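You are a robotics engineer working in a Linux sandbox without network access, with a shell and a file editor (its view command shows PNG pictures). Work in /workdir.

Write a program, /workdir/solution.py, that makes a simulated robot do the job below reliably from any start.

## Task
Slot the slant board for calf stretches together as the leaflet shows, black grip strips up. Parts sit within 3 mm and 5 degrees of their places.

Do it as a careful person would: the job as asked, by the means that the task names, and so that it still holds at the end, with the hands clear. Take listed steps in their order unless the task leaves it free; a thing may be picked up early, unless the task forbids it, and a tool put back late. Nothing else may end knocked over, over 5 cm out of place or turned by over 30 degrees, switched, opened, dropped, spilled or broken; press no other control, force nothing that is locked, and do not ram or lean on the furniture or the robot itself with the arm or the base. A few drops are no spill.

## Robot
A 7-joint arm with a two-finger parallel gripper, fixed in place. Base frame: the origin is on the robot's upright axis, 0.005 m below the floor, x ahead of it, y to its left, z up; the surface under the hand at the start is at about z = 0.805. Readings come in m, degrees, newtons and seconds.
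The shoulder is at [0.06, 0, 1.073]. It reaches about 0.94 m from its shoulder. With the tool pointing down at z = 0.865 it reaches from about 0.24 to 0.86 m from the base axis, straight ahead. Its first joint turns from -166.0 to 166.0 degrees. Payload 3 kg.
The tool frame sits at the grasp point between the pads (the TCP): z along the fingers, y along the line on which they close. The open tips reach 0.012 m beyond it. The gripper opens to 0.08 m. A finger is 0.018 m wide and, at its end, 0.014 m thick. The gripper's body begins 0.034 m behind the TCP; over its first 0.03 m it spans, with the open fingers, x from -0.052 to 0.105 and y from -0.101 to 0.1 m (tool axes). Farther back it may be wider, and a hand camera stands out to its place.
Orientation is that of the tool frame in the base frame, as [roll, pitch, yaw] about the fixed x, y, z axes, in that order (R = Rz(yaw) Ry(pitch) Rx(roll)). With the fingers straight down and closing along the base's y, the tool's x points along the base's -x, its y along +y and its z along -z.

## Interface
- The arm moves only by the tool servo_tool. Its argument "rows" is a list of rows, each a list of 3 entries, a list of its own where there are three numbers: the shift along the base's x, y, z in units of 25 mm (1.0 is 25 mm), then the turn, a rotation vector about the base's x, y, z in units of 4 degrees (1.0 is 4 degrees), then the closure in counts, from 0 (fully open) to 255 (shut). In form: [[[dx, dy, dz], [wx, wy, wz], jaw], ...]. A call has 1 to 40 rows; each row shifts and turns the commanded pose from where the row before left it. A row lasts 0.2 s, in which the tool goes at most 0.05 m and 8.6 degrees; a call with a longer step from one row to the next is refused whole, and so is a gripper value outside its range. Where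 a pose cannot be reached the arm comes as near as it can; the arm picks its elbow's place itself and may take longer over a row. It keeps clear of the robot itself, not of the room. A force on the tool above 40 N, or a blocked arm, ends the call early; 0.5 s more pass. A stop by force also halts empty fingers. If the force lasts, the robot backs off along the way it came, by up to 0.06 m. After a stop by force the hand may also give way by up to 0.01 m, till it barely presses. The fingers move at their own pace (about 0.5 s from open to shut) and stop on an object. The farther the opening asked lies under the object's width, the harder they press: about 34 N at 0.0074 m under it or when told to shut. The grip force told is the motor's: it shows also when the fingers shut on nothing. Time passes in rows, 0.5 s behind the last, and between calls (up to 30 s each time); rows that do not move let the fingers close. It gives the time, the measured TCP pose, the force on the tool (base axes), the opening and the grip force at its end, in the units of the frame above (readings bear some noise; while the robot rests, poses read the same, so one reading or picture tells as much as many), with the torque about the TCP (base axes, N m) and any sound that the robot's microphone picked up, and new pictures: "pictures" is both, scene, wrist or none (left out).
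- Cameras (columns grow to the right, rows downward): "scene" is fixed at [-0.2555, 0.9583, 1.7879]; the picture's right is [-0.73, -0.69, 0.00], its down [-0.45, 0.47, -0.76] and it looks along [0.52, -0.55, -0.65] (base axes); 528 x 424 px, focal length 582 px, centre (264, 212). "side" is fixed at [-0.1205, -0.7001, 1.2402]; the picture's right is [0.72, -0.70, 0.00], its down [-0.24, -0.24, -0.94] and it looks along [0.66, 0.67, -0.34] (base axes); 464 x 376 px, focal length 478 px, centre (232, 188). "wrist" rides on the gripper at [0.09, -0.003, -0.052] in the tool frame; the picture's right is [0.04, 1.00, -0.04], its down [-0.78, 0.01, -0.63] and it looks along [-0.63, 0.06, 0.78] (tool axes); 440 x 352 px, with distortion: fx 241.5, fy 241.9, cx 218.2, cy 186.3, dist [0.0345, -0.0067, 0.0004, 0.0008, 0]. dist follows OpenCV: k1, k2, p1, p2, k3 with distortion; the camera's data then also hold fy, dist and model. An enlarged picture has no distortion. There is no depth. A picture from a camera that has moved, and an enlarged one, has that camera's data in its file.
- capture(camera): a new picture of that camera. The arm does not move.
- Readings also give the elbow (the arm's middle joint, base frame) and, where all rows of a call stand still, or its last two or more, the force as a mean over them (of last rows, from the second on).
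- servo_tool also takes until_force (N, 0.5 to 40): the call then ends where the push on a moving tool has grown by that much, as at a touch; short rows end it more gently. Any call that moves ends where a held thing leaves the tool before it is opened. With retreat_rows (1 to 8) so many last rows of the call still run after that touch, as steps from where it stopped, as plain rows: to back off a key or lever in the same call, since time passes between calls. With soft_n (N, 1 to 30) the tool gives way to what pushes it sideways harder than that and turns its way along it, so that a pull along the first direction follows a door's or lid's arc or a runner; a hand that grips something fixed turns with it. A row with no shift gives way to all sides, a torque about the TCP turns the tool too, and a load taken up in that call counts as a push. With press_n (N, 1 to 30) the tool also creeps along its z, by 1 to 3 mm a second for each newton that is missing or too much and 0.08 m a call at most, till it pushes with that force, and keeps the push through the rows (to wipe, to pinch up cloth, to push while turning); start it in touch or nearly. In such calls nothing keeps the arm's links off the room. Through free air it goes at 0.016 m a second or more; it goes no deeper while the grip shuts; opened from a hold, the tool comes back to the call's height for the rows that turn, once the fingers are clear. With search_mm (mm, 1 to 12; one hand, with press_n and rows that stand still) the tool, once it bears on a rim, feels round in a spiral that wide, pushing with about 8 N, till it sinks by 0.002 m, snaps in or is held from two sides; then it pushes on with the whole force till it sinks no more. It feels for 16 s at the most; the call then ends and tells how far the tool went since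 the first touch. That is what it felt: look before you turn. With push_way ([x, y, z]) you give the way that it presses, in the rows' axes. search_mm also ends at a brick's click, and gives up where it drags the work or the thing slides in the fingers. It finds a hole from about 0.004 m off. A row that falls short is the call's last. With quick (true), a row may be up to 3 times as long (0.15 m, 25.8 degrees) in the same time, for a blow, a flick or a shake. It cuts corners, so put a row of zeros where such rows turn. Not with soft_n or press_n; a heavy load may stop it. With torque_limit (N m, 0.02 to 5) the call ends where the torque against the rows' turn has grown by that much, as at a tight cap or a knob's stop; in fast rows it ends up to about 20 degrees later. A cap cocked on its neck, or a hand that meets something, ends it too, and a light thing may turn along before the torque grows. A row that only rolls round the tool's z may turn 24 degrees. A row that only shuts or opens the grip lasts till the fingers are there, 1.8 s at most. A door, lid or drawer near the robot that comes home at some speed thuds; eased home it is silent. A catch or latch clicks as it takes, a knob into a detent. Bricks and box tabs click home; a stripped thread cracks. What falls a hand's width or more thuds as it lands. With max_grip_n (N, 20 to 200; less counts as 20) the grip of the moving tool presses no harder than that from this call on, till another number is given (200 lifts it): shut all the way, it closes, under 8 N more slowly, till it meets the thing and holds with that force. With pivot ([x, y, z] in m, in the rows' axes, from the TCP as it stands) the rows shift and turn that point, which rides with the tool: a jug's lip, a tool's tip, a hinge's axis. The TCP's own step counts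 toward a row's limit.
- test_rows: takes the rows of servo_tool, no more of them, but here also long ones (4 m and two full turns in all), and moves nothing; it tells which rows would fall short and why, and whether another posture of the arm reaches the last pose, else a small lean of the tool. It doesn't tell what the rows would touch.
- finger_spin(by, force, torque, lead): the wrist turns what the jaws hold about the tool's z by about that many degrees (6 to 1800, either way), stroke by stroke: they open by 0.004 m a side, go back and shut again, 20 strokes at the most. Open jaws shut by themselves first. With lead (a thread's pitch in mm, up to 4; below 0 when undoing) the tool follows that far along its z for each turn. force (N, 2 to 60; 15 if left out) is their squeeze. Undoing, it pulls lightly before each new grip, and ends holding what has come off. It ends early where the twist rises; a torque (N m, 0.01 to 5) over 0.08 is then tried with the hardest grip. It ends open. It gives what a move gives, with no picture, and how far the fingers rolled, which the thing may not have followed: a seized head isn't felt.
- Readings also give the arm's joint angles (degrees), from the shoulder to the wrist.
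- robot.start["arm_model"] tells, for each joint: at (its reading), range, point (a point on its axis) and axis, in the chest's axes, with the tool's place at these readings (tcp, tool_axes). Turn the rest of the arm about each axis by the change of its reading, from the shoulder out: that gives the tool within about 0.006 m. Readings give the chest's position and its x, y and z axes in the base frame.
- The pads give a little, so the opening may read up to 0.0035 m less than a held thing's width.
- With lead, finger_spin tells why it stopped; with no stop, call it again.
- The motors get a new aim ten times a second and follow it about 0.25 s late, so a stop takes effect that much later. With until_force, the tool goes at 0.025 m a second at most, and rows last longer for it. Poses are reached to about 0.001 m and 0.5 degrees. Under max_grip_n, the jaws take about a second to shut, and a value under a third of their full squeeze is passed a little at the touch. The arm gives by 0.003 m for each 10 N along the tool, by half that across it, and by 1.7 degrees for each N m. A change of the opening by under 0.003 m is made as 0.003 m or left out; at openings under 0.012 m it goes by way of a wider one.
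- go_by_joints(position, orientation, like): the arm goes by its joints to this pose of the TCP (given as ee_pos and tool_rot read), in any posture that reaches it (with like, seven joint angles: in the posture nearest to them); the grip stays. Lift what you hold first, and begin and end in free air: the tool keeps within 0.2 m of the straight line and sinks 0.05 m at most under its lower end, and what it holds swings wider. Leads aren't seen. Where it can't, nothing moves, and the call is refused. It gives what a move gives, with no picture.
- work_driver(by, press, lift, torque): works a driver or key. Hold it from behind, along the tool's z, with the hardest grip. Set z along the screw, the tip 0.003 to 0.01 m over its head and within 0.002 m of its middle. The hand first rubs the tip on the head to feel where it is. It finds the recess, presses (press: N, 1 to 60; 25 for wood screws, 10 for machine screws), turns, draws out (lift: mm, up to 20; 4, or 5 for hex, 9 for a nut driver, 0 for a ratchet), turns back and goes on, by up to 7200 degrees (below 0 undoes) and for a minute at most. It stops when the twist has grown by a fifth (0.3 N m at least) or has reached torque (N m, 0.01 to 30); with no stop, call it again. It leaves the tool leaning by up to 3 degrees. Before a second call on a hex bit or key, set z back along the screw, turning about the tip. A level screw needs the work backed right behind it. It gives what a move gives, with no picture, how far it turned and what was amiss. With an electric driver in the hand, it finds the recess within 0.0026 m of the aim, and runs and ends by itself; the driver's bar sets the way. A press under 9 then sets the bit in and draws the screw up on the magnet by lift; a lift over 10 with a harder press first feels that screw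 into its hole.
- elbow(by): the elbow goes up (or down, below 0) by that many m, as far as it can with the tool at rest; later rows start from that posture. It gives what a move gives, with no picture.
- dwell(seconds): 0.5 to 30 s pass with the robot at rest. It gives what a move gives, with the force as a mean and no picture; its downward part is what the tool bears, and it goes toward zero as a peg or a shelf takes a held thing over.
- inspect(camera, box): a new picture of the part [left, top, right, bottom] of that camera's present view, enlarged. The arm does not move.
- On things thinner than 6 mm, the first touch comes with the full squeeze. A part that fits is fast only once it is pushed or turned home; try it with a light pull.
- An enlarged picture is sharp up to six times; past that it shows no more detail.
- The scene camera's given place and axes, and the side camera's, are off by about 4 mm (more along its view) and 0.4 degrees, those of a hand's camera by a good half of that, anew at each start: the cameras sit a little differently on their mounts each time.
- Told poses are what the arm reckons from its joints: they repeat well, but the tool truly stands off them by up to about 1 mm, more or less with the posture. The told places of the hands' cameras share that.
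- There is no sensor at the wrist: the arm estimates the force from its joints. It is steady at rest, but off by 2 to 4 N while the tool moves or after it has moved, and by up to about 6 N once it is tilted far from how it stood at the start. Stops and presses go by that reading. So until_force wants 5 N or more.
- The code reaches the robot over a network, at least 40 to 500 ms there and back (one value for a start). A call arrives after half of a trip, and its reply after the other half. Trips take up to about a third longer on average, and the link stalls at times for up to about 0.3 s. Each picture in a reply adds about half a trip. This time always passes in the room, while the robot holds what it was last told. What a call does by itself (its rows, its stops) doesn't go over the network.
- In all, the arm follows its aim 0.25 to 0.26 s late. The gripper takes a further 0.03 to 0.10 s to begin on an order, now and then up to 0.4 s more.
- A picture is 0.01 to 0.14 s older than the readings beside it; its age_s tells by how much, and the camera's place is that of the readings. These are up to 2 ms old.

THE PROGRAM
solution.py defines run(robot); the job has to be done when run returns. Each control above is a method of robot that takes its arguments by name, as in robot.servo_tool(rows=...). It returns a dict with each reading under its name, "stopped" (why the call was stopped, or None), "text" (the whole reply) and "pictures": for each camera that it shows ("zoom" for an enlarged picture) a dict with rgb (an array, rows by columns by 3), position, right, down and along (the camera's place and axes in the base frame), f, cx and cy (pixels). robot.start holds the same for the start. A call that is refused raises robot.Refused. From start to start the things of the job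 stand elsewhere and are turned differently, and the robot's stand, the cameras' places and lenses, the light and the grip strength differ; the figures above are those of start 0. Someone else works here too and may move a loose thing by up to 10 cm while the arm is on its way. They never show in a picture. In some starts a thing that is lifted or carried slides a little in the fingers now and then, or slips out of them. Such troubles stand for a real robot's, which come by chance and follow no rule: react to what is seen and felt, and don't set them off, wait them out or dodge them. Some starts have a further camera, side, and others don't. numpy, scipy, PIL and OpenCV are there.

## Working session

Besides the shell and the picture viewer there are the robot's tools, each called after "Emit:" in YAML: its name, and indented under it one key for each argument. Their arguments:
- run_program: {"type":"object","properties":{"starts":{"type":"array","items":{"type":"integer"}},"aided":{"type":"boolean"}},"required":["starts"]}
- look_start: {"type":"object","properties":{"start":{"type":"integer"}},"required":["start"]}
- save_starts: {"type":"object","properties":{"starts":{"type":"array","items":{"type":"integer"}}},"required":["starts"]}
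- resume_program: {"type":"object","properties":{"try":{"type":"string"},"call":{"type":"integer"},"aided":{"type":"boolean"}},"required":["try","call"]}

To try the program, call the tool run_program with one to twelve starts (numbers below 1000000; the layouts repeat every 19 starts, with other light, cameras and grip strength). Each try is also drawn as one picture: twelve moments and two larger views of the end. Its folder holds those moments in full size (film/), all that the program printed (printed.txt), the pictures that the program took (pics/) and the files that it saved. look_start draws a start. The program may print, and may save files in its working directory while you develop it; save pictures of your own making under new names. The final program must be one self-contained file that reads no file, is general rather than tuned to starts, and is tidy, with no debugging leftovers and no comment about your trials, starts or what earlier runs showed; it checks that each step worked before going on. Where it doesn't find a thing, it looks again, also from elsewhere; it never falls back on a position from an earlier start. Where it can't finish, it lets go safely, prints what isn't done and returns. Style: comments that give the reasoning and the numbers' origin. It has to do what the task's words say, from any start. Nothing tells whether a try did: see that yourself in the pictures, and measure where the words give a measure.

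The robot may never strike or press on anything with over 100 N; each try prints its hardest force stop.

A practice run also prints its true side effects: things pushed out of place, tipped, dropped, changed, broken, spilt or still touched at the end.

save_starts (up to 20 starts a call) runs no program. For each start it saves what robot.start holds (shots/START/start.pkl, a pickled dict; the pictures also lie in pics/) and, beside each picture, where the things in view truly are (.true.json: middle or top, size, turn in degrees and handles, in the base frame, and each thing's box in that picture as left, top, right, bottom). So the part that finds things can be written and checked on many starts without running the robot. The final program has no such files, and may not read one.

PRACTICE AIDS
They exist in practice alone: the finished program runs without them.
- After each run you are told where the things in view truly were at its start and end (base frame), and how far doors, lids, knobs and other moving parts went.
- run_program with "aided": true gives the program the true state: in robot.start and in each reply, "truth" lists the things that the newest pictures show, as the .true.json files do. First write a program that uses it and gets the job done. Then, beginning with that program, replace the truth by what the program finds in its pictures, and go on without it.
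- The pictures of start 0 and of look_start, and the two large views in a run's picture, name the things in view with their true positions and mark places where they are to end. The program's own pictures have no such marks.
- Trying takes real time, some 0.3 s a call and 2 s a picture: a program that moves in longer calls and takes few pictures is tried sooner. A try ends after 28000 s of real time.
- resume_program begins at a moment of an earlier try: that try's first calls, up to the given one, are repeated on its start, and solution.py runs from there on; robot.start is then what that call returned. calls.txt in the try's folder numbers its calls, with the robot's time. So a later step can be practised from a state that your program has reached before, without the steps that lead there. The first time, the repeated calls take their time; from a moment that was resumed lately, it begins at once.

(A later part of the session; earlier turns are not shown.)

```bash
cd /workdir; wc -l src/*.py dev/hooks.py; cat build.sh; cat src/10_geom.py src/20_parts.py
```

```text
    90 src/10_geom.py
   292 src/20_parts.py
   397 src/30_vision.py
   227 src/35_find.py
   245 src/40_arm.py
   182 src/45_plan.py
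   376 src/50_scene.py
   238 src/55_planner.py
   397 src/60_job.py
    76 dev/hooks.py
  2520 total
#!/bin/bash
# build.sh [RUNDIR CALL] : with arguments, embeds the saved state for resume_program; EXTRA=file adds test code
cd /workdir; cat src/*.py dev/hooks.py $EXTRA > solution.py
if [ -n "$1" ]; then python3 -c "
import base64,zlib;print('import base64,zlib; RESUME = $2; _STATE = zlib.decompress(base64.b64decode(%r))'%base64.b64encode(zlib.compress(open('runs/$1/state_$2.pkl','rb').read())))" >> solution.py; fi
python3 -m py_compile solution.py
import collections
import contextlib
import functools
import itertools

import cv2
import numpy as np
from scipy.optimize import least_squares
from scipy.spatial import ConvexHull
from scipy.spatial.transform import Rotation

# --------------------------------------------------------------------------------------
# Poses: 4 x 4 matrices. The whole program reckons in millimetres and degrees.
# --------------------------------------------------------------------------------------

X, Y, Z = np.eye(3)
inv = np.linalg.inv
norm = np.linalg.norm


def pose(axes=np.eye(3), place=(0, 0, 0)):
    result = np.eye(4)
    result[:3, :3], result[:3, 3] = axes, place
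    return result


def shift(x=0.0, y=0.0, z=0.0):
    return pose(place=(x, y, z))


def turn(vector):
    """Rotation by a rotation vector."""
    return pose(cv2.Rodrigues(np.radians(np.asarray(vector, float)))[0])


def turn_about(point, vector):
    return shift(*point) @ turn(vector) @ shift(*-point)


def twist(six):
    """Pose from a shift and a rotation vector."""
    return shift(*six[:3]) @ turn(six[3:])


def twists(sixes):
    frames = np.tile(np.eye(4), (len(sixes), 1, 1))
    frames[:, :3, :3] = Rotation.from_rotvec(sixes[:, 3:], degrees=True).as_matrix()
    frames[:, :3, 3] = sixes[:, :3]
    return frames


def untwist(frame):
    return np.r_[frame[:3, 3], Rotation.from_matrix(frame[:3, :3]).as_rotvec(degrees=True)]


def carry(frame, points):
    """Points given in a frame, in that frame's parent."""
    return np.asarray(points, float) @ frame[:3, :3].T + frame[:3, 3]


def unit(vectors):
    return vectors / np.maximum(norm(vectors, axis=-1, keepdims=True), 1e-9)


def dot(a, b):
    return (a * b).sum(-1)


def bearing(vector):
    return np.degrees(np.arctan2(vector[1], vector[0]))


def wrap(angle):
    return (angle + 180) % 360 - 180


def apart(a, b):
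    """Distance and angle between two poses."""
    six = untwist(inv(a) @ b)
    return norm(six[:3]), norm(six[3:])


def close(a, b, distance, angle):
    return np.less(apart(a, b), (distance, angle)).all()


def lean(frame):
    """Angle between a frame's z and the upright."""
    return np.degrees(np.arccos(np.clip(frame[2, 2], -1, 1)))


# --------------------------------------------------------------------------------------
# The kit. Sizes are nominal (measured in calibrated pictures); all parts share one scale,
# which is measured on the plate. In a part's frame x is its length, y the way that the
# jaws close on it, and z up.
# --------------------------------------------------------------------------------------

PLATE = (145.0, 85.0, 20.0)     # half length, half width, thickness
BOARD = 6.0                     # half thickness of ribs and wedges
CUT = 6.5                       # half width of every slot and notch
TAB = 12.0                      # depth of a rib's tab
GAUGE = 55.0                    # notches and holes lie this far from a part's middle
BEVEL = 0.4                     # radius of the parts' edges
# Rib: place of its slot on the plate, half length of the tab, height, depth of notches.
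RIBS = {"tall rib": (85.0, 36.0, 85.0, 42.5), "low rib": (-50.0, 22.0, 46.0, 23.0)}
WEDGE_HALF, WEDGE_LOW, SLOPE = 130.0, 33.7, 20.0
WEDGE_NOTCHES = ((-50.0, 23.0), (85.0, 43.0))       # place and height
PEGS = (16.0, 56.0, 106.0, 156.0, 206.0, 256.0)     # along the slope, from its low end
PEG_RADIUS, PEG_LENGTH, HOLE_RADIUS = 3.95, 12.0, 4.7
BARS = {"heel bar": (80.0, 13.0, 34.0), "slat": (80.0, 18.0, 16.0)}   # like PLATE
STRIP = (44.0, 11.0)            # half length and half width of a slat's grip strip
FELT = 8.0                      # thickness of the felt boards that parts are laid out on


def on_slope(along):
    """Frame on a wedge's sloping edge: x uphill, z along the pegs."""
    return shift(-WEDGE_HALF, 0, WEDGE_LOW) @ turn(-SLOPE * Y) @ shift(along)


def slope_height(x):
    return WEDGE_LOW + (x + WEDGE_HALF) * np.tan(np.radians(SLOPE))


def rectangle(u0, u1, v0, v1):
    return [(u0, v0), (u1, v0), (u1, v1), (u0, v1)]


def box(xs, ys, zs):
    return np.array(list(itertools.product(xs, ys, zs)), float)


def hull(corners):
    """Planes (outward normal, offset) that bound a convex solid."""
    return np.unique(ConvexHull(corners).equations.round(6), axis=0)


def crossings(points, ways, planes, skin=0.0):
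    """Where lines enter and leave a convex solid. Those that miss it leave before they enter."""
    outside = points @ planes[:, :3].T + planes[:, 3] + skin
    rate = ways @ planes[:, :3].T
    rate[abs(rate) < 1e-9] = 1e-9
    crossing = -outside / rate
    return np.where(rate < 0, crossing, -np.inf).max(-1), np.where(rate > 0, crossing, np.inf).min(-1)


def passage(points, way, solids):
    """Where lines first enter and last leave the solids; far out of bounds if they don't."""
    enter, leave = np.swapaxes([crossings(points, way, planes) for planes in solids], 0, 1)
    return np.where(enter < leave, enter, 1e3).min(0), np.where(enter < leave, leave, -1e3).max(0)


def hidden(points, eye, solids, skin=0.35):
    """Which points have one of the convex solids between them and the eye.

    The solids are shrunk by a skin, so that they don't hide their own near side."""
    result = np.zeros(len(points), bool)
    for planes in solids:
        enter, leave = crossings(points, eye - points, planes, skin)
        result |= enter.clip(0) < leave.clip(max=1)
    return result


def depth_in(points, solids):
    """How deep each point lies in the solids (below 0: at least that far outside)."""
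    return np.max([-(points @ p[:, :3].T + p[:, 3]).max(-1) for p in solids], axis=0)


# Kinds of edge. Any straight line in the room passes for a lengthwise edge; a part is told
# by its short and round ones. Creases (between two faces that both show) may be faint.
LONG, SHORT, ROUND, CREASE = range(4)
WALNUT, PALE, TEAL, BLACK = range(4)


class Shape:
    """What a camera can see of a part: points on its edges and on its coloured faces."""

    SPACING = 2.5

    def __init__(self):
        # An edge point is a row: place, tangent, the normals of its two faces, the way to
        # its darker side if that is known, the signed radius if it is a peg's outline, and
        # its kind.
        self.edges = np.zeros((0, 17))
        self.patches = np.zeros((0, 6))     # place and normal
        self.colours = np.zeros(0, int)
        self.solids, self.pegs, self.lines = [], [], []
        self.corners = np.zeros((0, 3))

    def line(self, start, end, face_a, face_b, dark=0 * Z, radius=0.0):
        start, end = np.array(start, float), np.array(end, float)
        length = norm(end - start)
        # Corners blur into the next edge, so the points keep 1.5 mm from them.
        along = np.linspace(1.5, length - 1.5, max(int(length / self.SPACING), 3))
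        kind = ROUND if radius else LONG if abs(end - start)[0] > 30 else SHORT
        if length > 40:
            self.lines.append((start, end, np.add(face_a, face_b)))
        rest = np.r_[unit(end - start), face_a, face_b, dark, radius, kind]
        points = start + along[:, None] * unit(end - start)
        self.edges = np.r_[self.edges, np.c_[points, np.tile(rest, (len(along), 1))]]

    def outline(self, profile, half):
        """Edges of a board cut to an anticlockwise profile in x and z."""
        points = np.array([(x, 0, z) for x, z in profile], float)
        ends = np.roll(points, -1, axis=0)
        normals = np.cross(unit(ends - points), -Y)
        for i, (point, end) in enumerate(zip(points, ends)):
            self.line(point - half * Y, point + half * Y, normals[i], normals[i - 1])
            for side in (-Y, Y):
                self.line(point + half * side, end + half * side, normals[i], side)

    def block(self, profile, half):
        corners = np.array([(x, y, z) for x, z in profile for y in (-half, half)], float)
        self.solids.append(hull(corners))
        self.corners = np.r_[self.corners, corners]

    def dark_rectangle(self, x, half_x, half_y):
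        corners = [(u, v, 0) for u, v in rectangle(x - half_x, x + half_x, -half_y, half_y)]
        for start, end in zip(corners, corners[1:] + corners[:1]):
            self.line(start, end, Z, Z, np.cross(Z, unit(np.subtract(end, start))))

    def hole(self, x, z, face):
        angles = np.arange(20) * np.pi / 10
        out = np.c_[np.cos(angles), np.sin(angles), 0 * angles]
        rim = np.c_[(x, 0, z) + HOLE_RADIUS * out, np.cross(Z, out),
                    np.tile(np.r_[face, face], (20, 1)), -out,
                    np.tile([0, ROUND], (20, 1))]
        self.edges = np.r_[self.edges, rim]

    def paint(self, colour, normal, points):
        rows = np.c_[points, np.tile(normal, (len(points), 1))]
        self.patches = np.r_[self.patches, rows]
        self.colours = np.r_[self.colours, [colour] * len(points)]

    def edges_from(self, eye):
        """The edge points that show from the eye, their tangents, dark sides and kinds."""
        points, tangents, face_a, face_b, dark, radius, kind = np.split(
            self.edges, (3, 6, 9, 12, 15, 16), axis=1)
        sight = unit(eye - points)
        across = unit(np.cross(tangents, sight))
        facing_a, facing_b, ridge = dot(face_a, sight), dot(face_b, sight), face_a + face_b
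        rim = facing_a * facing_b < 0
        crease = ~rim & (dot(face_a, face_b) < 0.9)
        outward = across * np.sign(dot(across, ridge))[:, None]
        points = points + across * radius
        # A crease next to a face seen edge-on can't be told from that face's outline.
        shows = rim | (radius[:, 0] != 0) | (np.minimum(facing_a, facing_b) > 0.22)
        shows &= abs(dot(tangents, sight)) < 0.93
        shows[shows] = ~hidden(points[shows], eye, self.solids)
        points = points + BEVEL * (rim[:, None] * (outward - ridge)
                                   - 0.3 * crease[:, None] * ridge)
        kind = np.where(crease, CREASE, kind[:, 0])
        return points[shows], tangents[shows], dark[shows], kind[shows]


def plate_shape():
    """Origin in the middle of the top; x leads away from the teal stripe."""
    length, width, thickness = PLATE
    shape = Shape()
    shape.outline(rectangle(-length, length, -thickness, 0), width)
    shape.block(rectangle(-length, length, -thickness, 0), width)
    # Its foot melts into its shadow; of the long top edges every third point is enough.
    shape.edges = shape.edges[shape.edges[:, 2] > -thickness][::3]
    for x, tab, _, _ in RIBS.values():
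        shape.dark_rectangle(x, CUT, tab + 0.5)
    shape.line((-134.3, -width, 0), (-134.3, width, 0), Z, Z)
    shape.paint(TEAL, Z, box([-139.5], np.linspace(-75, 75, 12), [0]))
    shape.paint(WALNUT, Z, box([-120, -80, -20, 45, 110, 135], [-75, 0, 75], [0]))
    return shape


def rib_shape(name):
    """Origin in the middle of the shoulders, which come to rest on the plate."""
    _, tab, top, depth = RIBS[name]
    end, inner, outer, floor = 77.0, GAUGE - CUT, GAUGE + CUT, top - depth
    half = [(tab, -TAB), (tab, 0), (end, 0), (end, top), (outer, top), (outer, floor),
            (inner, floor), (inner, top)]
    shape = Shape()
    shape.outline(half + [(-x, z) for x, z in half[::-1]], BOARD)
    for limits in ((-end, end, 0, floor), (-inner, inner, 0, top), (outer, end, 0, top),
                   (-end, -outer, 0, top), (-tab, tab, -TAB, floor)):
        shape.block(rectangle(*limits), BOARD)
    xs = [-70, -40, -20, 0, 20, 40, 70]
    shape.paint(WALNUT, Z, box(xs, [0], [top]))
    for side in (-1, 1):
        shape.paint(WALNUT, side * Y, box(xs, [side * BOARD], [10, top - 8]))
    return shape


def wedge_shape():
    """Origin in the middle of the foot; x leads to the high end."""
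    end = WEDGE_HALF
    (low_x, low_z), (high_x, high_z) = WEDGE_NOTCHES
    profile = [(-end, 0)]
    for x, z in WEDGE_NOTCHES:
        profile += [(x - CUT, 0), (x - CUT, z), (x + CUT, z), (x + CUT, 0)]
    shape = Shape()
    shape.outline(profile + [(end, 0), (end, slope_height(end)), (-end, WEDGE_LOW)], BOARD)
    for x0, x1, z in ((-end, low_x - CUT, 0), (low_x + CUT, high_x - CUT, 0),
                      (high_x + CUT, end, 0), (-end, 0, low_z), (0, end, high_z)):
        shape.block([(x0, z), (x1, z), (x1, slope_height(x1)), (x0, slope_height(x0))], BOARD)
    for along in PEGS:
        # The last 2 mm of a peg are tapered.
        foot, neck, tip = carry(on_slope(along), box([0], [0], [0, 10, PEG_LENGTH]))
        shape.corners = np.r_[shape.corners, [tip]]
        sides = [-PEG_RADIUS, PEG_RADIUS]
        shape.pegs.append(hull(carry(on_slope(along), box(sides, sides, [0, PEG_LENGTH]))))
        for side in (-1, 1):
            shape.line(foot, neck, 0 * Z, 0 * Z, radius=side * PEG_RADIUS)
    xs = np.array([-120, -95, -70, -25, 5, 35, 60, 105, 122])
    shape.paint(PALE, on_slope(0)[:3, 2], np.c_[xs, 0 * xs, slope_height(xs)])
    for side in (-1, 1):
        for zs in (0 * xs + 10, slope_height(xs) - 10):
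            shape.paint(PALE, side * Y, np.c_[xs, 0 * xs + side * BOARD, zs])
    return shape


def bar_shape(name):
    """Origin in the middle of the top."""
    length, width, height = BARS[name]
    shape = Shape()
    shape.outline(rectangle(-length, length, -height, 0), width)
    shape.block(rectangle(-length, length, -height, 0), width)
    for x in (-GAUGE, GAUGE):
        shape.hole(x, 0, Z)
        shape.hole(x, -height, -Z)
    colour = PALE if name == "slat" else TEAL
    xs, ys = [-72, -40, -20, 0, 20, 40, 72], [-width / 2, width / 2]
    if name == "slat":
        shape.dark_rectangle(0, *STRIP)
        shape.paint(BLACK, Z, box([-36, -18, 0, 18, 36], [-5, 5], [0]))
        shape.paint(PALE, Z, box([-72, -64, 64, 72], ys, [0]))
        shape.paint(PALE, Z, box([-30, 0, 30], [-14.5, 14.5], [0]))
    else:
        shape.paint(colour, Z, box(xs, ys, [0]))
    shape.paint(colour, -Z, box(xs, ys, [-height]))
    for side in (-1, 1):
        shape.paint(colour, side * Y, box(xs, [side * width], [-height / 2]))
    return shape


SHAPES = {"plate": plate_shape(), "wedge": wedge_shape(),
          **{name: rib_shape(name) for name in RIBS},
          **{name: bar_shape(name) for name in BARS}}

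# The hand, in the tool's frame. A finger is 14.5 thick over its last 18 mm, then it flares.
TIP, FINGER, FINGER_HALF_WIDTH, FULLY_OPEN = 12.0, 14.5, 9.0, 80.0
FINGERTIP = box([-FINGER_HALF_WIDTH, FINGER_HALF_WIDTH], [0], [TIP])
PAD = box(range(-8, 9, 2), [0], range(-5, 12, 2))   # a point for every 4 square mm
# The camera on its stalk, with the 6 mm by which it may sit off on its bracket.
CAMERA_BLOCK = np.r_[box([64, 120], [-26, 26], [-87, -37]), box([28], [0], [-92])]


def hand_blocks(opening):
    """Corners of the convex blocks that make up body, wrist, the box on the hand's back and
    the fingers."""
    blocks = [np.r_[box([-21, 21], [-102, 102], [-34]), box([-32, 32], [-103, 103], [-85, -105])],
              box([-55, 55], [-55, 55], [-260, -105]), box([-54, -20], [-46, 46], [-70, -41])]
    for side in (-1, 1):
        pad, xs = opening / 2, [-FINGER_HALF_WIDTH, FINGER_HALF_WIDTH]
        tip_ys = [side * pad, side * (pad + FINGER)]
        blocks.append(box(xs, tip_ys, [TIP - 19, TIP]))
        blocks.append(np.r_[box(xs, tip_ys, [TIP - 19]),
                            box([-11, 11], [side * (pad + 10), side * (pad + 27)], [-36, -24])])
    return blocks


def skin_points(corners, spacing):
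    """Points all over a convex block."""
    points = []
    for triangle in corners[ConvexHull(corners).simplices]:
        steps = np.linspace(0, 1, int(norm(triangle - np.roll(triangle, 1, 0), axis=1).max() / spacing) + 2)
        shares = box(steps, steps, [0])[:, :2]
        points.append(triangle[0] + shares[shares.sum(1) < 1.001] @ (triangle[1:] - triangle[0]))
    points = np.concatenate(points)
    return np.r_[corners, points[np.unique(points // spacing, axis=0, return_index=True)[1]]]


@functools.lru_cache(maxsize=None)
def hand_points(opening):
    """Points all over the hand and its camera; close together on the fingers."""
    return np.concatenate([skin_points(block, np.interp(block[:, 2].max(), (-105, -40, -7), (20, 8, 4.5)))
                           for block in hand_blocks(opening) + [CAMERA_BLOCK]])
```

```bash
cd /workdir; cat src/40_arm.py; cat dev/hooks.py
```

```text
# --------------------------------------------------------------------------------------
# The arm and its camera.
# --------------------------------------------------------------------------------------

class Trouble(Exception):
    """A step did not work."""


DOWN = turn(180 * Y)    # fingers down, the camera looking along +x


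def tool_axes(heading, pitch=0.0):
    """The camera looks towards the heading; pitch turns it further down."""
    return turn(heading * Z) @ turn(pitch * Y) @ DOWN


def tilt_of(tool):
    return 180 - lean(tool)


def between(a, b, share):
    return a @ twist(untwist(inv(a) @ b) * share)


class Arm:
    def __init__(self, robot):
        self.robot = robot
        self.take(robot.start)
        # Rows count from the commanded pose, which the sticky joints miss by some 0.5 mm.
        self.aim = self.pose
        self.jaw = self.counts(self.opening)
        model = robot.start["arm_model"]
        self.shoulder = 1000 * (np.array(robot.start["chest position"]) + model["point"][0])
        pictures = robot.start["pictures"]
        self.mount = inv(self.pose) @ camera_pose(pictures["wrist"])
        self.camera = Camera("wrist", pictures["wrist"])

    def take(self, reply):
        self.reply = reply
        self.pose = pose(Rotation.from_euler("xyz", reply["tool_rot"], degrees=True).as_matrix(),
                         1000 * np.array(reply["ee_pos"]))
        self.opening = 1000 * reply["gripper_width"]
        self.force = np.array(reply["wrist_force"])

    @staticmethod
    def counts(opening):
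        return int(np.clip(round(255 * (1 - opening / FULLY_OPEN)), 0, 255))

    def send(self, frames, **options):
        """One row for each pose. Returns why the arm stopped early, or None."""
        for first in range(0, len(frames), 40):
            path = [self.aim] + frames[first:first + 40]
            rows = [[((b - a)[:3, 3] / 25).tolist(), (untwist(b @ inv(a))[3:] / 4).tolist(), self.jaw]
                    for a, b in zip(path, path[1:])]
            self.take(self.robot.servo_tool(rows=rows, **options))
            # Under the greatest force that doesn't stop it, the arm gives by 12 mm.
            short = not close(self.pose, path[-1], 14, 5)
            stopped = self.reply["stopped"] or short and "out of reach"
            if stopped:
                self.aim = self.pose
                if "row's line" in stopped:
                    # After a touch, the commanded pose is as far along its line as the tool got.
                    way = unit((path[-1] - path[0])[:3, 3])
                    nearest = min(path, key=lambda frame: sum(apart(frame, self.pose)))
                    self.aim = shift(*way * ((self.pose - nearest)[:3, 3] @ way)) @ nearest
                if "left the tool" in stopped:
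                    raise Trouble("the part has slipped out of the fingers")
                return stopped
            self.aim = path[-1]
        return None

    def move(self, goal, speed=150.0, **options):
        """Straight to the goal, at so many mm a second."""
        distance, angle = apart(self.aim, goal)
        count = int(max(distance / (0.2 * speed), angle / min(speed / 10, 8))) + 1
        return self.send([between(self.aim, goal, (k + 1) / count) for k in range(count)],
                         **options)

    def nudge(self, step, speed=25.0, **options):
        return self.move(shift(*step) @ self.aim, speed, **options)

    def set_jaws(self, opening, **options):
        self.jaw = self.counts(opening)
        self.send([self.aim] * 2, **options)

    def polar(self, frame):
        """A tool pose as bearing from the shoulder, reach, height, turn of the hand against
        that bearing, and tilt. The wrist turns from -119 to 209 degrees in these terms."""
        out = frame[:3, 3] - self.shoulder
        tilt = np.cross(-Z, frame[:3, 2])
        tilt = unit(tilt) * np.degrees(np.arccos(np.clip(-frame[2, 2], -1, 1)))
        heading = bearing(-(turn(-tilt) @ frame)[:3, 0])
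        azimuth = bearing(out)
        return np.r_[azimuth, norm(out[:2]), frame[2, 3], wrap(heading - azimuth - 45) + 45,
                     carry(turn(-azimuth * Z), tilt)]

    def from_polar(self, polar):
        azimuth, reach, height, hand = polar[:4]
        return (shift(*self.shoulder[:2]) @ turn(azimuth * Z) @ shift(reach, 0, height)
                @ turn(polar[4:]) @ tool_axes(hand))

    def spare_reach(self, frame):
        """How much farther the arm could stretch. Its last bend lies 207 mm behind the
        TCP, and the links from there to the shoulder add up to 807 mm."""
        wrist = carry(frame, -207 * Z) - self.shoulder
        along = wrist @ frame[:3, 2]
        return 719 - np.hypot(np.sqrt(wrist @ wrist - along ** 2) - 88, along)

    def wrist(self, frame):
        """With the elbow up: the wrist's place, its bend, and the hand's turn on it.

        Upper arm and forearm span 327 and 393 mm; the forearm's axis dips 12 degrees more."""
        fingers, last = frame[:3, 2], carry(frame, -207 * Z) - self.shoulder
        forearm = unit(last) - 0.5 * Z
        for _ in range(4):
            link = unit(forearm - (forearm @ fingers) * fingers)
            wrist = last - 88 * link
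            cosine = (wrist @ wrist + 393 ** 2 - 327 ** 2) / (2 * 393 * norm(wrist))
            dip = np.degrees(np.arccos(min(cosine, 1))) + 12
            forearm = carry(turn(dip * unit(np.cross(Z, wrist))), unit(wrist))
        return wrist, np.degrees(np.arccos(forearm @ fingers)), wrap(bearing(-link @ frame[:3, :3]) - 45) + 45

    def reaches(self, frame):
        """Whether the pose keeps clear of the joints' limits and of a straight wrist. The
        more the hand is tilted, the more depends on the elbow, so the wider the margins."""
        margin = max(tilt_of(frame) - 25, 0) / 2
        if self.spare_reach(frame) < 4 + 2 * margin or not -125 < self.polar(frame)[3] < 200:
            return False
        _, bend, hand = self.wrist(frame)
        # If the hand's turn on the wrist differs much from that in the room, the wrist would
        # have to flip over on the way.
        return (bend > 12 + margin and margin - 116 < hand < 200 - margin
                and abs(hand - self.polar(frame)[3]) < 90)

    def raise_elbow(self):
        """The elbow drifts sideways as the arm works; on top it is clear of the desk."""
        elbow = 1000 * np.array(self.reply["elbow"]) - self.shoulder
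        if abs(elbow @ unit(np.cross(Z, self.wrist(self.pose)[0]))) > 80:
            self.take(self.robot.elbow(by=0.2))
            self.aim = self.pose

    def unwind(self, height):
        """While the upper arm stands upright, joints 1 and 3 can wind up against each other
        until the first is at its end. A move by the joints undoes that. It is made at a reach
        of 480 mm, where the upper arm is upright again, and high up, for the hand may sink."""
        if abs(self.reply["joint angles"][2]) > 80:
            azimuth = self.polar(self.aim)[0]
            self.travel(self.from_polar(np.r_[azimuth, 480, height + 100, np.zeros(4)]), height)
            with contextlib.suppress(self.robot.Refused):
                self.take(self.robot.go_by_joints(
                    position=self.reply["ee_pos"], orientation=self.reply["tool_rot"],
                    like=[float(azimuth), 0, 0, *self.reply["joint angles"][3:]]))
            self.aim = self.pose

    def drawn_in(self, frame, spare=15.0):
        """The pose, moved towards the robot as far as it takes to be in easy reach."""
        polar = self.polar(frame)
        while self.spare_reach(frame) < spare:
            polar[1] -= spare + 0.5 - self.spare_reach(frame)
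            frame = self.from_polar(polar)
        return frame

    def way_up(self, frame, height):
        """Poses from this one up to the height, as straight as the arm's reach allows."""
        rise = max(height - frame[2, 3], 0)
        rises = np.linspace(0, rise, int(rise / 25) + 2)[1:]
        return [frame] + [self.drawn_in(shift(z=rise) @ frame, min(2 + rise / 4, 15)) for rise in rises]

    def travel(self, goal, height):
        """Round the robot to the goal, crossing over at no less than the height."""
        up, down = ([self.polar(frame) for frame in self.way_up(end, height)] for end in (self.aim, goal))
        # The arc keeps within 90 mm of its chord, for tall things stand at the desk's back.
        middle, sweep = (up[-1] + down[-1]) / 2, np.radians(up[-1][0] - down[-1][0])
        chord = up[-1][1] * down[-1][1] / middle[1] * np.cos(sweep / 2)
        middle[1] = min(middle[1], max(chord + 90, 400))
        stations = np.array(up + [middle] + down[::-1])
        legs = np.diff(stations, axis=0)
        lengths = norm(np.c_[np.radians(legs[:, 0]) * stations[:, 1].max(), legs[:, 1:3]], axis=1)
        angles = abs(legs[:, 0] + legs[:, 3]) + norm(legs[:, 4:], axis=1) + abs(legs[:, 0]) / 2
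        # Rows of at most 42 mm and 7.5 degrees, the first and last ones shorter. Downwards they
        # are 14 mm: if the hand meets something, the arm's lag then adds less than 60 N.
        strides = np.where(np.arange(len(legs)) > len(up), 14, 42)
        marks = np.r_[0, np.cumsum(np.maximum(lengths / strides, angles / 7.5) + 1e-6)]
        steps = np.r_[0.3, 0.6, np.ones(int(marks[-1])), 0.6, 0.3]
        moments = np.cumsum(steps) / steps.sum() * marks[-1]
        path = np.transpose([np.interp(moments, marks, column) for column in stations.T])
        if self.send([self.from_polar(polar) for polar in path]):
            raise Trouble("the arm was stopped on its way")
        # With no load on the tool, a lasting gap between aim and pose is an error in the aim.
        self.aim = between(self.aim, self.pose, 0.25)
        self.raise_elbow()

    def viewpoint(self, point, distance, heading, pitch):
        """A tool pose that has the point in the middle of the camera's clear field, which
        lies 28 degrees off the fingers."""
        axes = tool_axes(heading, pitch)
        ahead = self.mount[:3, 3] + carry(turn(-28 * Y), distance * Z)
        return self.leant_in(shift(*(point - carry(axes, ahead))) @ axes, point)

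    def leant_in(self, frame, point, spare=20.0):
        """The pose, swung about the point towards the robot until it is in easy reach."""
        swing = turn_about(point, unit(np.cross(point - self.shoulder, Z)))
        for _ in range(45):
            if self.spare_reach(frame) < spare:
                frame = swing @ frame
        return self.drawn_in(frame)

    def look(self, points, camera=None):
        """A picture enlarged to frame the points, from a fixed camera or else the hand's."""
        blocks = [carry(self.pose, block) for block in hand_blocks(self.opening)]
        if camera:
            blocks.append(carry(self.pose, CAMERA_BLOCK))
            place = camera_pose(camera.lens) @ camera.error
            cube = box([-1, 1], [-1, 1], [-1, 1])
            joints = self.shoulder, 1000 * np.array(self.reply["elbow"]), carry(self.pose, -230 * Z)
            blocks += [np.r_[a + 65 * cube, b + 65 * cube] for a, b in zip(joints, joints[1:])]
        else:
            camera, place = self.camera, self.pose @ self.mount
        reply = self.robot.inspect(camera=camera.name, box=camera.crop(carry(inv(place), points)))
        return View(reply["pictures"]["zoom"], camera, self.pose, blocks,
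                    norm(points.mean(0) - place[:3, 3]))

    def settle(self, goal, points, axis):
        """Nudge the tool until the points (in its frame) are within 0.8 mm of where the goal
        has them, seen along the axis. The joints stick and jump, so it gets no better."""
        for _ in range(2):
            misses = carry(goal, points) - carry(self.pose, points)
            misses -= np.outer(misses @ axis, axis)
            if norm(misses, axis=1).max() < 0.8:
                return
            spin = untwist(goal @ inv(self.pose))[3:] @ axis
            middle, aim = carry(self.pose, points).mean(0), self.aim
            self.send([shift(*0.4 * misses.mean(0)) @ turn_about(middle, 0.4 * spin * axis) @ aim])
            # Left out of the reckoning, the nudge lasts through the moves that follow.
            self.aim = aim

    def stir(self, goal, axis, radius):
        """Go to the goal while circling three times, out to the radius and back to the middle."""
        side = unit(np.cross(self.aim[:3, 0], axis))
        rows = np.arange(1, 27)
        radii = np.interp(rows, [1, 24, 26], [0.45 * radius, radius, 0])
        shares = np.interp(rows, [0, 2, 20], [0, 0.4, 1])
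        self.send([shift(*carry(turn(-45 * row * axis), size * side)) @ between(self.aim, goal, share)
                   for row, size, share in zip(rows, radii, shares)])

# ---- development hooks ----
import pickle, time, traceback
_LOG = []; _T0 = time.time(); _views = []; _ov = {}; _f = open('trace.txt', 'w')
def dbg(*a):
    print(*[np.round(x, 2) if isinstance(x, (np.ndarray, float, np.floating)) else x for x in a], file=_f, flush=True)
np.set_printoptions(suppress=True, linewidth=200, legacy='1.25')
class _Spy:
    def __init__(s, r): s.r = r; s.start = r.start; s.Refused = r.Refused; s.n = 0; s.truth = {}
    def __getattr__(s, k):
        def f(**a):
            s.n += 1
            r = getattr(s.r, k)(**a)
            if 'truth' in r and k == 'inspect': _LOG.append((s.n, r['truth']))
            if 'ee_pos' in r:
                extra = [l for l in r['text'].split('\n') if l.split(':')[0] not in ('time_s','ee_pos','tool_rot','wrist_force','wrist_torque','gripper_width','finger_force','joint angles','elbow','chest position','chest axes','mean force',"joints allow a turn about the tool's z of")]
                dbg('   #%d t%.0f' % (s.n, r['time_s']), len(a.get('rows', [])), {q: v for q, v in a.items() if q not in ('rows', 'push_way')} or '', np.array(r['ee_pos']) * 1000, 'F', r['wrist_force'], 'w', round(r['gripper_width'] * 1000, 1), r['finger_force'], 'q', np.array(r['joint angles']).astype(int), *extra)
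            return r
        return f
_look = Arm.look
def look(self, *a, **k):
    v = _look(self, *a, **k); v.id = self.robot.n; _views.append((v.id, v.tool, self.opening, _cams.index(v.camera), v.hand)); return v
Arm.look = look
_send = Arm.send
def send(self, *a, **k):
    r = _send(self, *a, **k); _f.seek(_f.tell() - 1); dbg(' lag', (self.pose - self.aim)[:3, 3].round(1), untwist(self.pose @ inv(self.aim))[3:].round(1)); return r
Arm.send = send
_judge = judge
def judge(part, views, others=(), *a, **k):
    sc = _judge(part, views, others, *a, **k)
    for v in views:
        pts = v.edge_points(part, others)[0]
        _ov.setdefault(getattr(v, 'id', 0), []).append((part.name, part.held, part.pose, part.scale, sc, v.project(carry(part.stretched(v.tool), pts)).astype('f2')))
    return sc
RESUME = None
import io
class _P(pickle.Pickler):
    def persistent_id(s, o):
        if isinstance(o, _Spy): return ('spy',)
        if isinstance(o, Shape): return ('shape', [k for k, v in SHAPES.items() if v is o][0])
        if isinstance(o, type) and globals().get(o.__name__) is o and (o.__module__ == Job.__module__ or o is Move): return ('class', o.__name__)
_step = Job.step
def step(self):
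    dbg('=====', self.scene.to_come()[0].name, len(self.scene.built), 'held' if self.scene.held else '', self.arm.robot.n, 'cpu %.0f' % time.process_time())
    with open('state_%d.pkl' % self.arm.robot.n, 'wb') as f: _P(f).dump(self.__dict__)
    return _step(self)
Job.step = step
_prepare = Job.prepare
def prepare(self):
    if not RESUME: return _prepare(self)
    spy = self.arm.robot
    class U(pickle.Unpickler):
        def persistent_load(s, p): return spy if p[0] == 'spy' else SHAPES[p[1]] if p[0] == 'shape' else globals()[p[1]]
    self.__dict__.update(U(io.BytesIO(_STATE)).load()); spy.n = RESUME; self.planner.__dict__.setdefault("touched", []); self.arm.take(spy.start); _cams[:] = [self.arm.camera] + self.scene.cameras
Job.prepare = prepare
_ainit = Arm.__init__
def _arminit(self, robot):
    if RESUME: self.robot = robot; self.shoulder = np.array([60, 0, 1073.])
    else: _ainit(self, robot)
Arm.__init__ = _arminit
_run = run
def run(robot):
    spy = _Spy(robot)
    try: _run(spy)
    except Exception: dbg(traceback.format_exc()); raise
    finally:
        dbg('real', time.time() - _T0, 'cpu', time.process_time())
        pickle.dump(dict(truth=_LOG, views=_views, ov=_ov, cam=[(c.error, c.grey) for c in _cams]), open('log.pkl', 'wb'))
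_cams = []; _ci = Camera.__init__
def _cinit(self, *a): _ci(self, *a); _cams.append(self)
Camera.__init__ = _cinit
_work0 = Job.work
def _work1(self):
    if RESUME: self.prepare()
    return _work0(self)
Job.work = _work1
```

```bash
cd /workdir; cat src/60_job.py
```

```text
# --------------------------------------------------------------------------------------
# The job. Each step is chosen from what is known at that moment, so that after a mishap
# the same loop takes up the work again.
# --------------------------------------------------------------------------------------

class Job:
    def __init__(self, robot):
        self.arm = Arm(robot)
        self.scene = Scene(self.arm)
        self.planner = Planner(self.arm, self.scene)
        self.move = None    # how the held part was picked up, and what for
        self.tries = 0      # attempts to put the held part down
        self.presses = collections.Counter()    # per step: presses on a part that was not home
        self.troubles = collections.Counter()   # per step and kind of trouble
        self.upset = False  # whether the last step has failed

    def prepare(self):
        scene = self.scene
        scene.find_plate()
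        scene.calibrate()
        near = -np.sign(scene.plate.pose[:3, 1] @ (scene.plate.pose[:3, 3] - self.arm.shoulder))
        scene.steps = leaflet(scene.scale, near)

    def step(self):
        scene = self.scene
        due = scene.to_come()[0]
        if scene.held:
            self.tries += 1
            if self.tries > 4:
                self.put_back()
            elif self.tries < 4 and self.move.spot:
                self.set_down(self.move.spot)
            elif self.tries < 4 and scene.held.name == due.name:
                self.insert(due)
            else:
                self.put_aside()
            return
        if scene.leads or all(part.name != due.name for part in scene.loose):
            scene.search()
        for part in scene.loose:
            for place in twins(due.name, due.place) if part.name == due.name else ():
                # A part that is jammed on its way in is no farther off than this.
                if close(part.pose, scene.plate.pose @ place, 20, 35) and self.presses[len(scene.built)] < 4:
                    self.finish(part, place)
                    return
        move = self.choose(due)
        if move.opening:
            self.pick(move)
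        else:
            self.drag(move)

    # ---- picking up and setting down -----------------------------------------------

    def choose(self, due):
        """The next move, made sure of by a close look at the part and its neighbours."""
        arm, scene, seen = self.arm, self.scene, []
        while True:
            move = next(filter(None, self.planner.choices()), None)
            if not move:
                self.planner.barred.clear()
                scene.take_stock(scene.survey())
                raise Trouble(f"no {due.name} is to be had")
            if move.part in seen:
                return move
            part, tool = move.part, move.part.pose @ move.grip.frame
            around = part.corners()[:, None] + box([-30, 30], [-30, 30], [0])
            views = scene.close_views((tool[:3, 3] + part.middle()) / 2, arm.polar(tool)[3], around.reshape(-1, 3))
            scene.track(part, views)
            for other in scene.loose:
                scene.refresh(other, views if other is not part else [])
            seen.append(part)

    def approach(self, tool, opening):
        """A pose that the arm is stopped short of stays barred."""
        self.arm.jaw = self.arm.counts(opening)
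        self.planner.barred.append(tool)
        self.scene.go(self.arm.drawn_in(tool @ shift(z=-APPROACH), 2))
        self.planner.barred.pop()

    def pick(self, move):
        arm, scene, (part, grip, opening, _) = self.arm, self.scene, move
        dbg('grip', part.name, untwist(inv(top_of(part.name, part.scale)) @ grip.frame), 'roll', grip.roll, 'w', grip.width, opening, arm.spare_reach(part.pose @ grip.rolled), arm.polar(part.pose @ grip.rolled), move.spot and (move.spot.middle().round(), move.spot.pose[2, :3].round()))
        self.approach(part.pose @ grip.rolled, opening)
        # The more the hand is tilted, the less its told pose agrees with that of the last look.
        doubt = max(tilt_of(arm.pose) / 12, 1)
        scene.track(part, [arm.look(part.corners())], doubt * np.array([1, 1, 0.4, 0.2, 0.2, 1]))
        tool = part.pose @ grip.rolled
        self.planner.failed.append(tool)
        if arm.move(tool, 25, until_force=9) and apart(arm.pose, tool)[0] > 4:
            # A finger may land on a felt board beside the part; 4 mm of the pads will do.
            arm.move(arm.aim @ shift(z=-1))
            near, far = passage(carry(arm.pose, PAD - Z), arm.pose[:3, 1], part.solids())
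            if (near < far).sum() < 18:
                scene.forget(part)
                raise Trouble(f"the fingers met something at the {part.name}")
        # At full speed, the pad that comes first would strike a part that can't give way.
        arm.set_jaws(max(grip.width + 1, 12.3))
        arm.set_jaws(0)
        # Closing lines the part up with the pads; only its errors along them remain.
        error = untwist(inv(arm.pose) @ tool) * [1, 0, 1, 0, 1, 0]
        scene.loose.remove(part)
        scene.held = part.at(twist(error) @ inv(grip.frame), held=True)
        self.move, self.tries = move, 0
        if not self.holds():
            raise Trouble(f"the {part.name} is not in the fingers")
        up = part.pose[:3, 2] if lean(part.pose) < 40 else Z
        arm.move(arm.drawn_in(shift(*30 * up) @ arm.aim, 2), 60)
        self.planner.failed.pop()
        self.presses[len(scene.built)] = 0

    def drag(self, move):
        """The fingertips grip wood better than the desk does, so a light press takes the part
        along. It lags by some 3 mm; the next look shows where it has got to."""
        arm, (part, grip, _, spot) = self.arm, move
        tool, step = part.pose @ grip.frame, spot.middle() - part.middle()
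        on_top = norm((tool[:3, 3] - part.middle())[:2]) < 40
        dbg('DRAG', part.name, part.middle(), step, arm.polar(tool))
        self.planner.failed.clear()
        self.planner.used_spots.append(spot.middle())
        self.planner.touched.append(tool[:3, 3])
        self.approach(tool, 0)
        met = arm.move(tool @ shift(z=8 * on_top), 15, until_force=6)
        if on_top and not met or apart(arm.pose, tool)[0] > 12:
            self.scene.forget(part)
            raise Trouble(f"the fingers did not get to the {part.name}")
        if on_top:
            arm.nudge(step + 3 * unit(step), 25, press_n=5, push_way=[0, 0, -1], until_force=15)
        else:
            arm.nudge(step + 10 * unit(step) + 2 * Z, 25, until_force=9)
        arm.aim, part.pose = arm.pose, spot.pose
        arm.move(arm.aim @ shift(z=-APPROACH), 50)

    def holds(self):
        """The pads give, so the opening reads up to 3.5 mm less than the part's width."""
        width = self.move.grip.width
        return abs(self.arm.opening - width + 1.5) < 3 + 0.1 * width

    def present_grip(self):
        return Grip(inv(self.scene.held.pose), self.move.grip.width)

    def let_go(self, part):
        """Open the jaws, leaving the held part as given, and back away."""
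        arm, scene = self.arm, self.scene
        arm.set_jaws(self.move.grip.width + 10)
        scene.held = None
        scene.loose.append(part)
        arm.move(arm.aim @ shift(z=-APPROACH), 50)

    def set_down(self, spot):
        arm, scene = self.arm, self.scene
        scene.hover(spot.pose @ inv(scene.held.pose))
        scene.measure_hold()
        grip = self.present_grip()
        tool = spot.pose @ grip.frame
        if not (close(grip.frame, self.move.grip.frame, 3, 3) or self.planner.opening_for(spot, grip, scene.others())):
            self.tries = max(self.tries, 3)
            raise Trouble(f"the {spot.name} has turned in the fingers")
        self.planner.used_spots.append(spot.middle())
        scene.go(shift(z=45) @ tool)
        self.lower(tool)
        if not -8 < arm.pose[2, 3] - tool[2, 3] < 8:
            self.tries = max(self.tries, 3)
            raise Trouble(f"the desk is not where the {spot.name} was to be set down")
        self.let_go(spot)

    def lower(self, tool):
        """Down until the held part touches, slowly over the last stretch."""
        if not self.arm.move(shift(z=8) @ tool, 25, until_force=8):
            self.arm.move(shift(z=-12) @ tool, 8, until_force=6)
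        dbg('lowered', untwist(self.arm.pose @ inv(tool))[3:], (self.arm.pose - tool)[:3, 3])

    def put_aside(self):
        """Get rid of a part that can't go where it was meant to, to take it anew."""
        arm, scene, grip = self.arm, self.scene, self.present_grip()
        part = scene.held.at(arm.pose @ scene.held.pose)
        for up in stances(part.name):
            spot = self.planner.spot_for(part, grip, up)
            if spot:
                self.set_down(spot)
                return
        self.put_back()

    def put_back(self):
        """Lower the held part where it was picked up, however it sits in the fingers."""
        arm, scene = self.arm, self.scene
        tool = self.move.part.pose @ self.move.grip.rolled
        scene.hover(tool)
        self.lower(tool)
        self.let_go(scene.held.at(arm.pose @ scene.held.pose))

    # ---- putting together ----------------------------------------------------------

    def entry(self):
        entry = self.planner.entry(self.present_grip())
        if not entry:
            self.tries = max(self.tries, 3)
            raise Trouble(f"the {self.scene.held.name} can't be put in the way it is held")
        return entry

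    def insert(self, due):
        arm, scene = self.arm, self.scene
        scene.hover(self.entry().tool(0))
        scene.measure_hold()
        entry, views = self.entry(), []
        # The held part hides the seat from straight above, so look from 40 mm to either side.
        for side in (-1, 1):
            arm.move(shift(*40 * side * entry.seat[:3, 1]) @ shift(z=max(entry.gates[0] + 20, 75))
                     @ entry.seat @ entry.grip.frame, 100)
            views.append(arm.look(scene.plate.corners()))
        scene.measure_build(views, scene.carriers(due.name))
        entry = self.entry()
        arm.move(entry.tool(entry.gates[0] + 40))
        arm.move(entry.tool(entry.gates[0] + 22), 60)
        scene.measure_hold(self.move.grip.roll, scene.cameras)
        entry = self.entry()
        if not self.slot_in(entry):
            # Circling keeps it from taking along the part that it is stuck on.
            arm.stir(entry.tool(entry.gates[0] + 10), entry.up, 2)
            scene.find_build()
            raise Trouble(f"the {due.name} does not go in")
        part = scene.held.at(entry.seat)
        self.let_go(part)
        if part.name == "slat":
            self.press(part)

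    def slot_in(self, entry):
        """Lower the part through its gates. The fits leave about 0.5 mm a side, which is less
        than the arm's error, so the part circles a little while it bears lightly on each."""
        arm, gates, stop = self.arm, entry.gates, entry.stop
        clear = gates[0] + 1.5 + HOLE_RADIUS * np.sin(np.radians(entry.tilt))

        def show(what):
            dbg(what, ((carry(arm.pose @ inv(entry.grip.frame), entry.mates) - carry(entry.seat, entry.mates)) @ entry.seat[:3, :3]).ravel(), 'aim', entry.height(arm.aim), 'stop', stop, entry.tilt)

        arm.move(entry.tool(clear + 12), 25, until_force=12)
        arm.move(entry.tool(clear), 20, until_force=7)
        if entry.height(arm.pose) > clear + 5:
            show('blocked')
            return False
        arm.settle(entry.tool(clear), carry(inv(entry.grip.frame), entry.mates), entry.up)
        show('settled')
        offsets, offset, last = itertools.cycle((-1.2, -2.4, 1.2, 0)), 0, np.inf
        for radius, force in zip((1.8, 2.2, 2.2, 2.6, 2.6, 3.5, 3.5, 3), (7, 7, 7, 8, 9, 9, 11, 11)):
            for gate in gates:
                if entry.height(arm.aim) > gate + 5 and arm.move(entry.tool(gate + 1), 15, until_force=force):
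                    break
                arm.stir(entry.tool(max(gate - 2, stop - 0.3)), entry.up, radius)
                show('stirred')
            else:
                # A slat is let go half-way; the other parts go on until they bear on their seats.
                arm.move(entry.tool(stop - (0.3 if stop else 6)), 8, until_force=force)
            show('lowered')
            if entry.height(arm.pose) < stop + 2.3:
                # What sinks well past its seat has missed it.
                return entry.height(arm.pose) > -3.5
            # Under load the part turns in the fingers rather than slide. So ease off (arm and
            # pads spring back by some 3 mm first), set it straight, and come down anew.
            arm.nudge(8 * entry.up)
            self.scene.measure_hold(self.move.grip.roll, self.scene.cameras)
            entry = self.entry()
            height, stop = entry.height(arm.aim), entry.stop
            # If it got no farther than the time before, the aim is off.
            offset, last = next(offsets) if height > last - 3 else offset, height
            entry.seat = entry.seat @ shift(offset)
            arm.move(entry.tool(height), 10, until_force=12)
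            arm.settle(entry.tool(height), carry(inv(entry.grip.frame), entry.mates), entry.up)
            gates = np.r_[height - 2, height - 4.5, height - 7, entry.gates[entry.gates < height - 8]]
        # What is stuck in its slot is better let go and pressed: pulling may lift other parts.
        arm.move(entry.tool(stop), 8, until_force=7)
        return entry.height(arm.pose) < entry.gates[:4].min() - 4

    def press(self, part):
        """Push a part home with the shut fingertips.

        A slat that was let go leaning jams on its pegs under a straight push. So the fingers
        first follow the arc of its raised edge, which swings it level."""
        arm, scale, up = self.arm, part.scale, part.pose[:3, 2]
        top = part.pose @ top_of(part.name, scale) @ shift(z=-TIP)
        top = min((top, top @ turn(180 * Z)), key=lambda tool: abs(arm.polar(tool)[3] - 20))
        uphill = unit(Z - up[2] * up)
        arm.jaw = arm.counts(0)
        if apart(arm.aim, top)[0] < 80 and apart(arm.aim, top)[1] < 60:
            arm.move(shift(*28 * up) @ top, 60)
        else:
            self.scene.go(shift(*60 * up) @ top)
        if part.name == "slat":
            for along, above in ((2, 16), (-6.5, 9.5), (-8.5, -2)):
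                arm.move(shift(*(along * uphill + above * up) * scale) @ top, 10, until_force=7)
                dbg('arc', untwist(inv(top) @ arm.pose))
            arm.nudge(6 * up)
            arm.move(shift(*14 * up) @ top, 60)
        arm.move(shift(*-3 * up) @ top, 15, until_force=10)
        dbg('pressed', untwist(inv(top) @ arm.pose))
        arm.nudge(APPROACH * up, 80)

    def finish(self, part, place):
        """Count a part on its seat as built in, once it is seen to be home."""
        arm, scene = self.arm, self.scene
        part.place = place
        while True:
            part.pose = scene.seat(part.name, place)
            arm.jaw = arm.counts(FULLY_OPEN)
            top = (part.pose @ top_of(part.name, part.scale))[:3, 3]
            views = scene.close_views(top, arm.polar(arm.pose)[3], scene.plate.corners())
            scene.measure_build(views, scene.carriers(part.name) + [part])
            if scene.is_home(part):
                break
            self.presses[len(scene.built)] += 1
            if self.presses[len(scene.built)] > 2:
                scene.forget(part)
                raise Trouble(f"the {part.name} is not home")
            self.press(part.at(scene.seat(part.name, place)))
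        scene.loose.remove(part)
        scene.built.append(part)
        scene.desk.stale = True

    def review(self):
        """A last look at all bars, for a later step may have lifted an earlier one."""
        scene = self.scene
        bars = [part for part in scene.built if part.name in BARS]
        self.arm.jaw = self.arm.counts(FULLY_OPEN)
        amiss = []
        for some in (bars[3:], bars[:3]):
            views = scene.close_views(some[1].middle(), 0, np.concatenate([bar.corners() for bar in bars]))
            scene.measure_build(views, some)
            amiss += [part for part in some if not scene.is_home(part)]
        for part in amiss:
            self.press(part.at(scene.seat(part.name, part.place)))
        if amiss:
            raise Trouble("a bar was off its seat")

    # ---- mishaps -------------------------------------------------------------------

    def regroup(self):
        """After a step has failed: back off, and take note if the part has left the fingers."""
        arm, scene = self.arm, self.scene
        arm.send([arm.aim] * 3)
        if scene.held and not self.holds():
            scene.leads.append(scene.held.at(arm.pose @ scene.held.pose).middle())
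            scene.held = None
            arm.set_jaws(arm.opening + 10)
        if arm.pose[2, 3] < scene.skyline():
            arm.move(arm.drawn_in(arm.aim @ shift(z=-25 if scene.held else -APPROACH), 2), 40)
        if not scene.held:
            arm.jaw = arm.counts(FULLY_OPEN)

    def attempt(self, action):
        """Whether the action worked. If not, the trouble is told and counted."""
        try:
            if self.upset:
                self.upset = False
                self.regroup()
            action()
            return True
        except (Trouble, self.arm.robot.Refused) as trouble:
            print(f"Trouble: {trouble}.")
            dbg('TROUBLE', trouble)
            self.troubles[len(self.scene.built), str(trouble)] += 1
            self.upset = True
            return False

    def work(self):
        """Whether the board got done. A smooth job takes some 35 steps; it is given up after
        six times as many, or when one part has met the same trouble eight times."""
        scene = self.scene
        for _ in range(210):
            action = self.step if scene.to_come() else self.review if scene.steps else self.prepare
            if self.attempt(action) and action == self.review:
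                return True
            if max(self.troubles.values(), default=0) >= 8:
                break
        return False

    def leave(self):
        """Put down what is still in the fingers, and lift the hand clear of everything."""
        arm, scene = self.arm, self.scene
        for action in (self.put_aside, self.put_back, self.put_back):
            self.attempt(lambda: scene.held and action())
        self.attempt(lambda: scene.hover(arm.aim))


def run(robot):
    job = Job(robot)
    try:
        done = job.work()
    finally:
        job.leave()
    if done:
        print("The slant board is put together.")
    elif not job.scene.steps:
        print("Not done: nothing is built, for the base plate could not be found and measured.")
    elif job.scene.to_come():
        print("Not done. Still to be put in:", ", ".join(part.name for part in job.scene.to_come()))
    else:
        print("Not done: all parts were put in, but the last look did not show every bar on its seat.")
```

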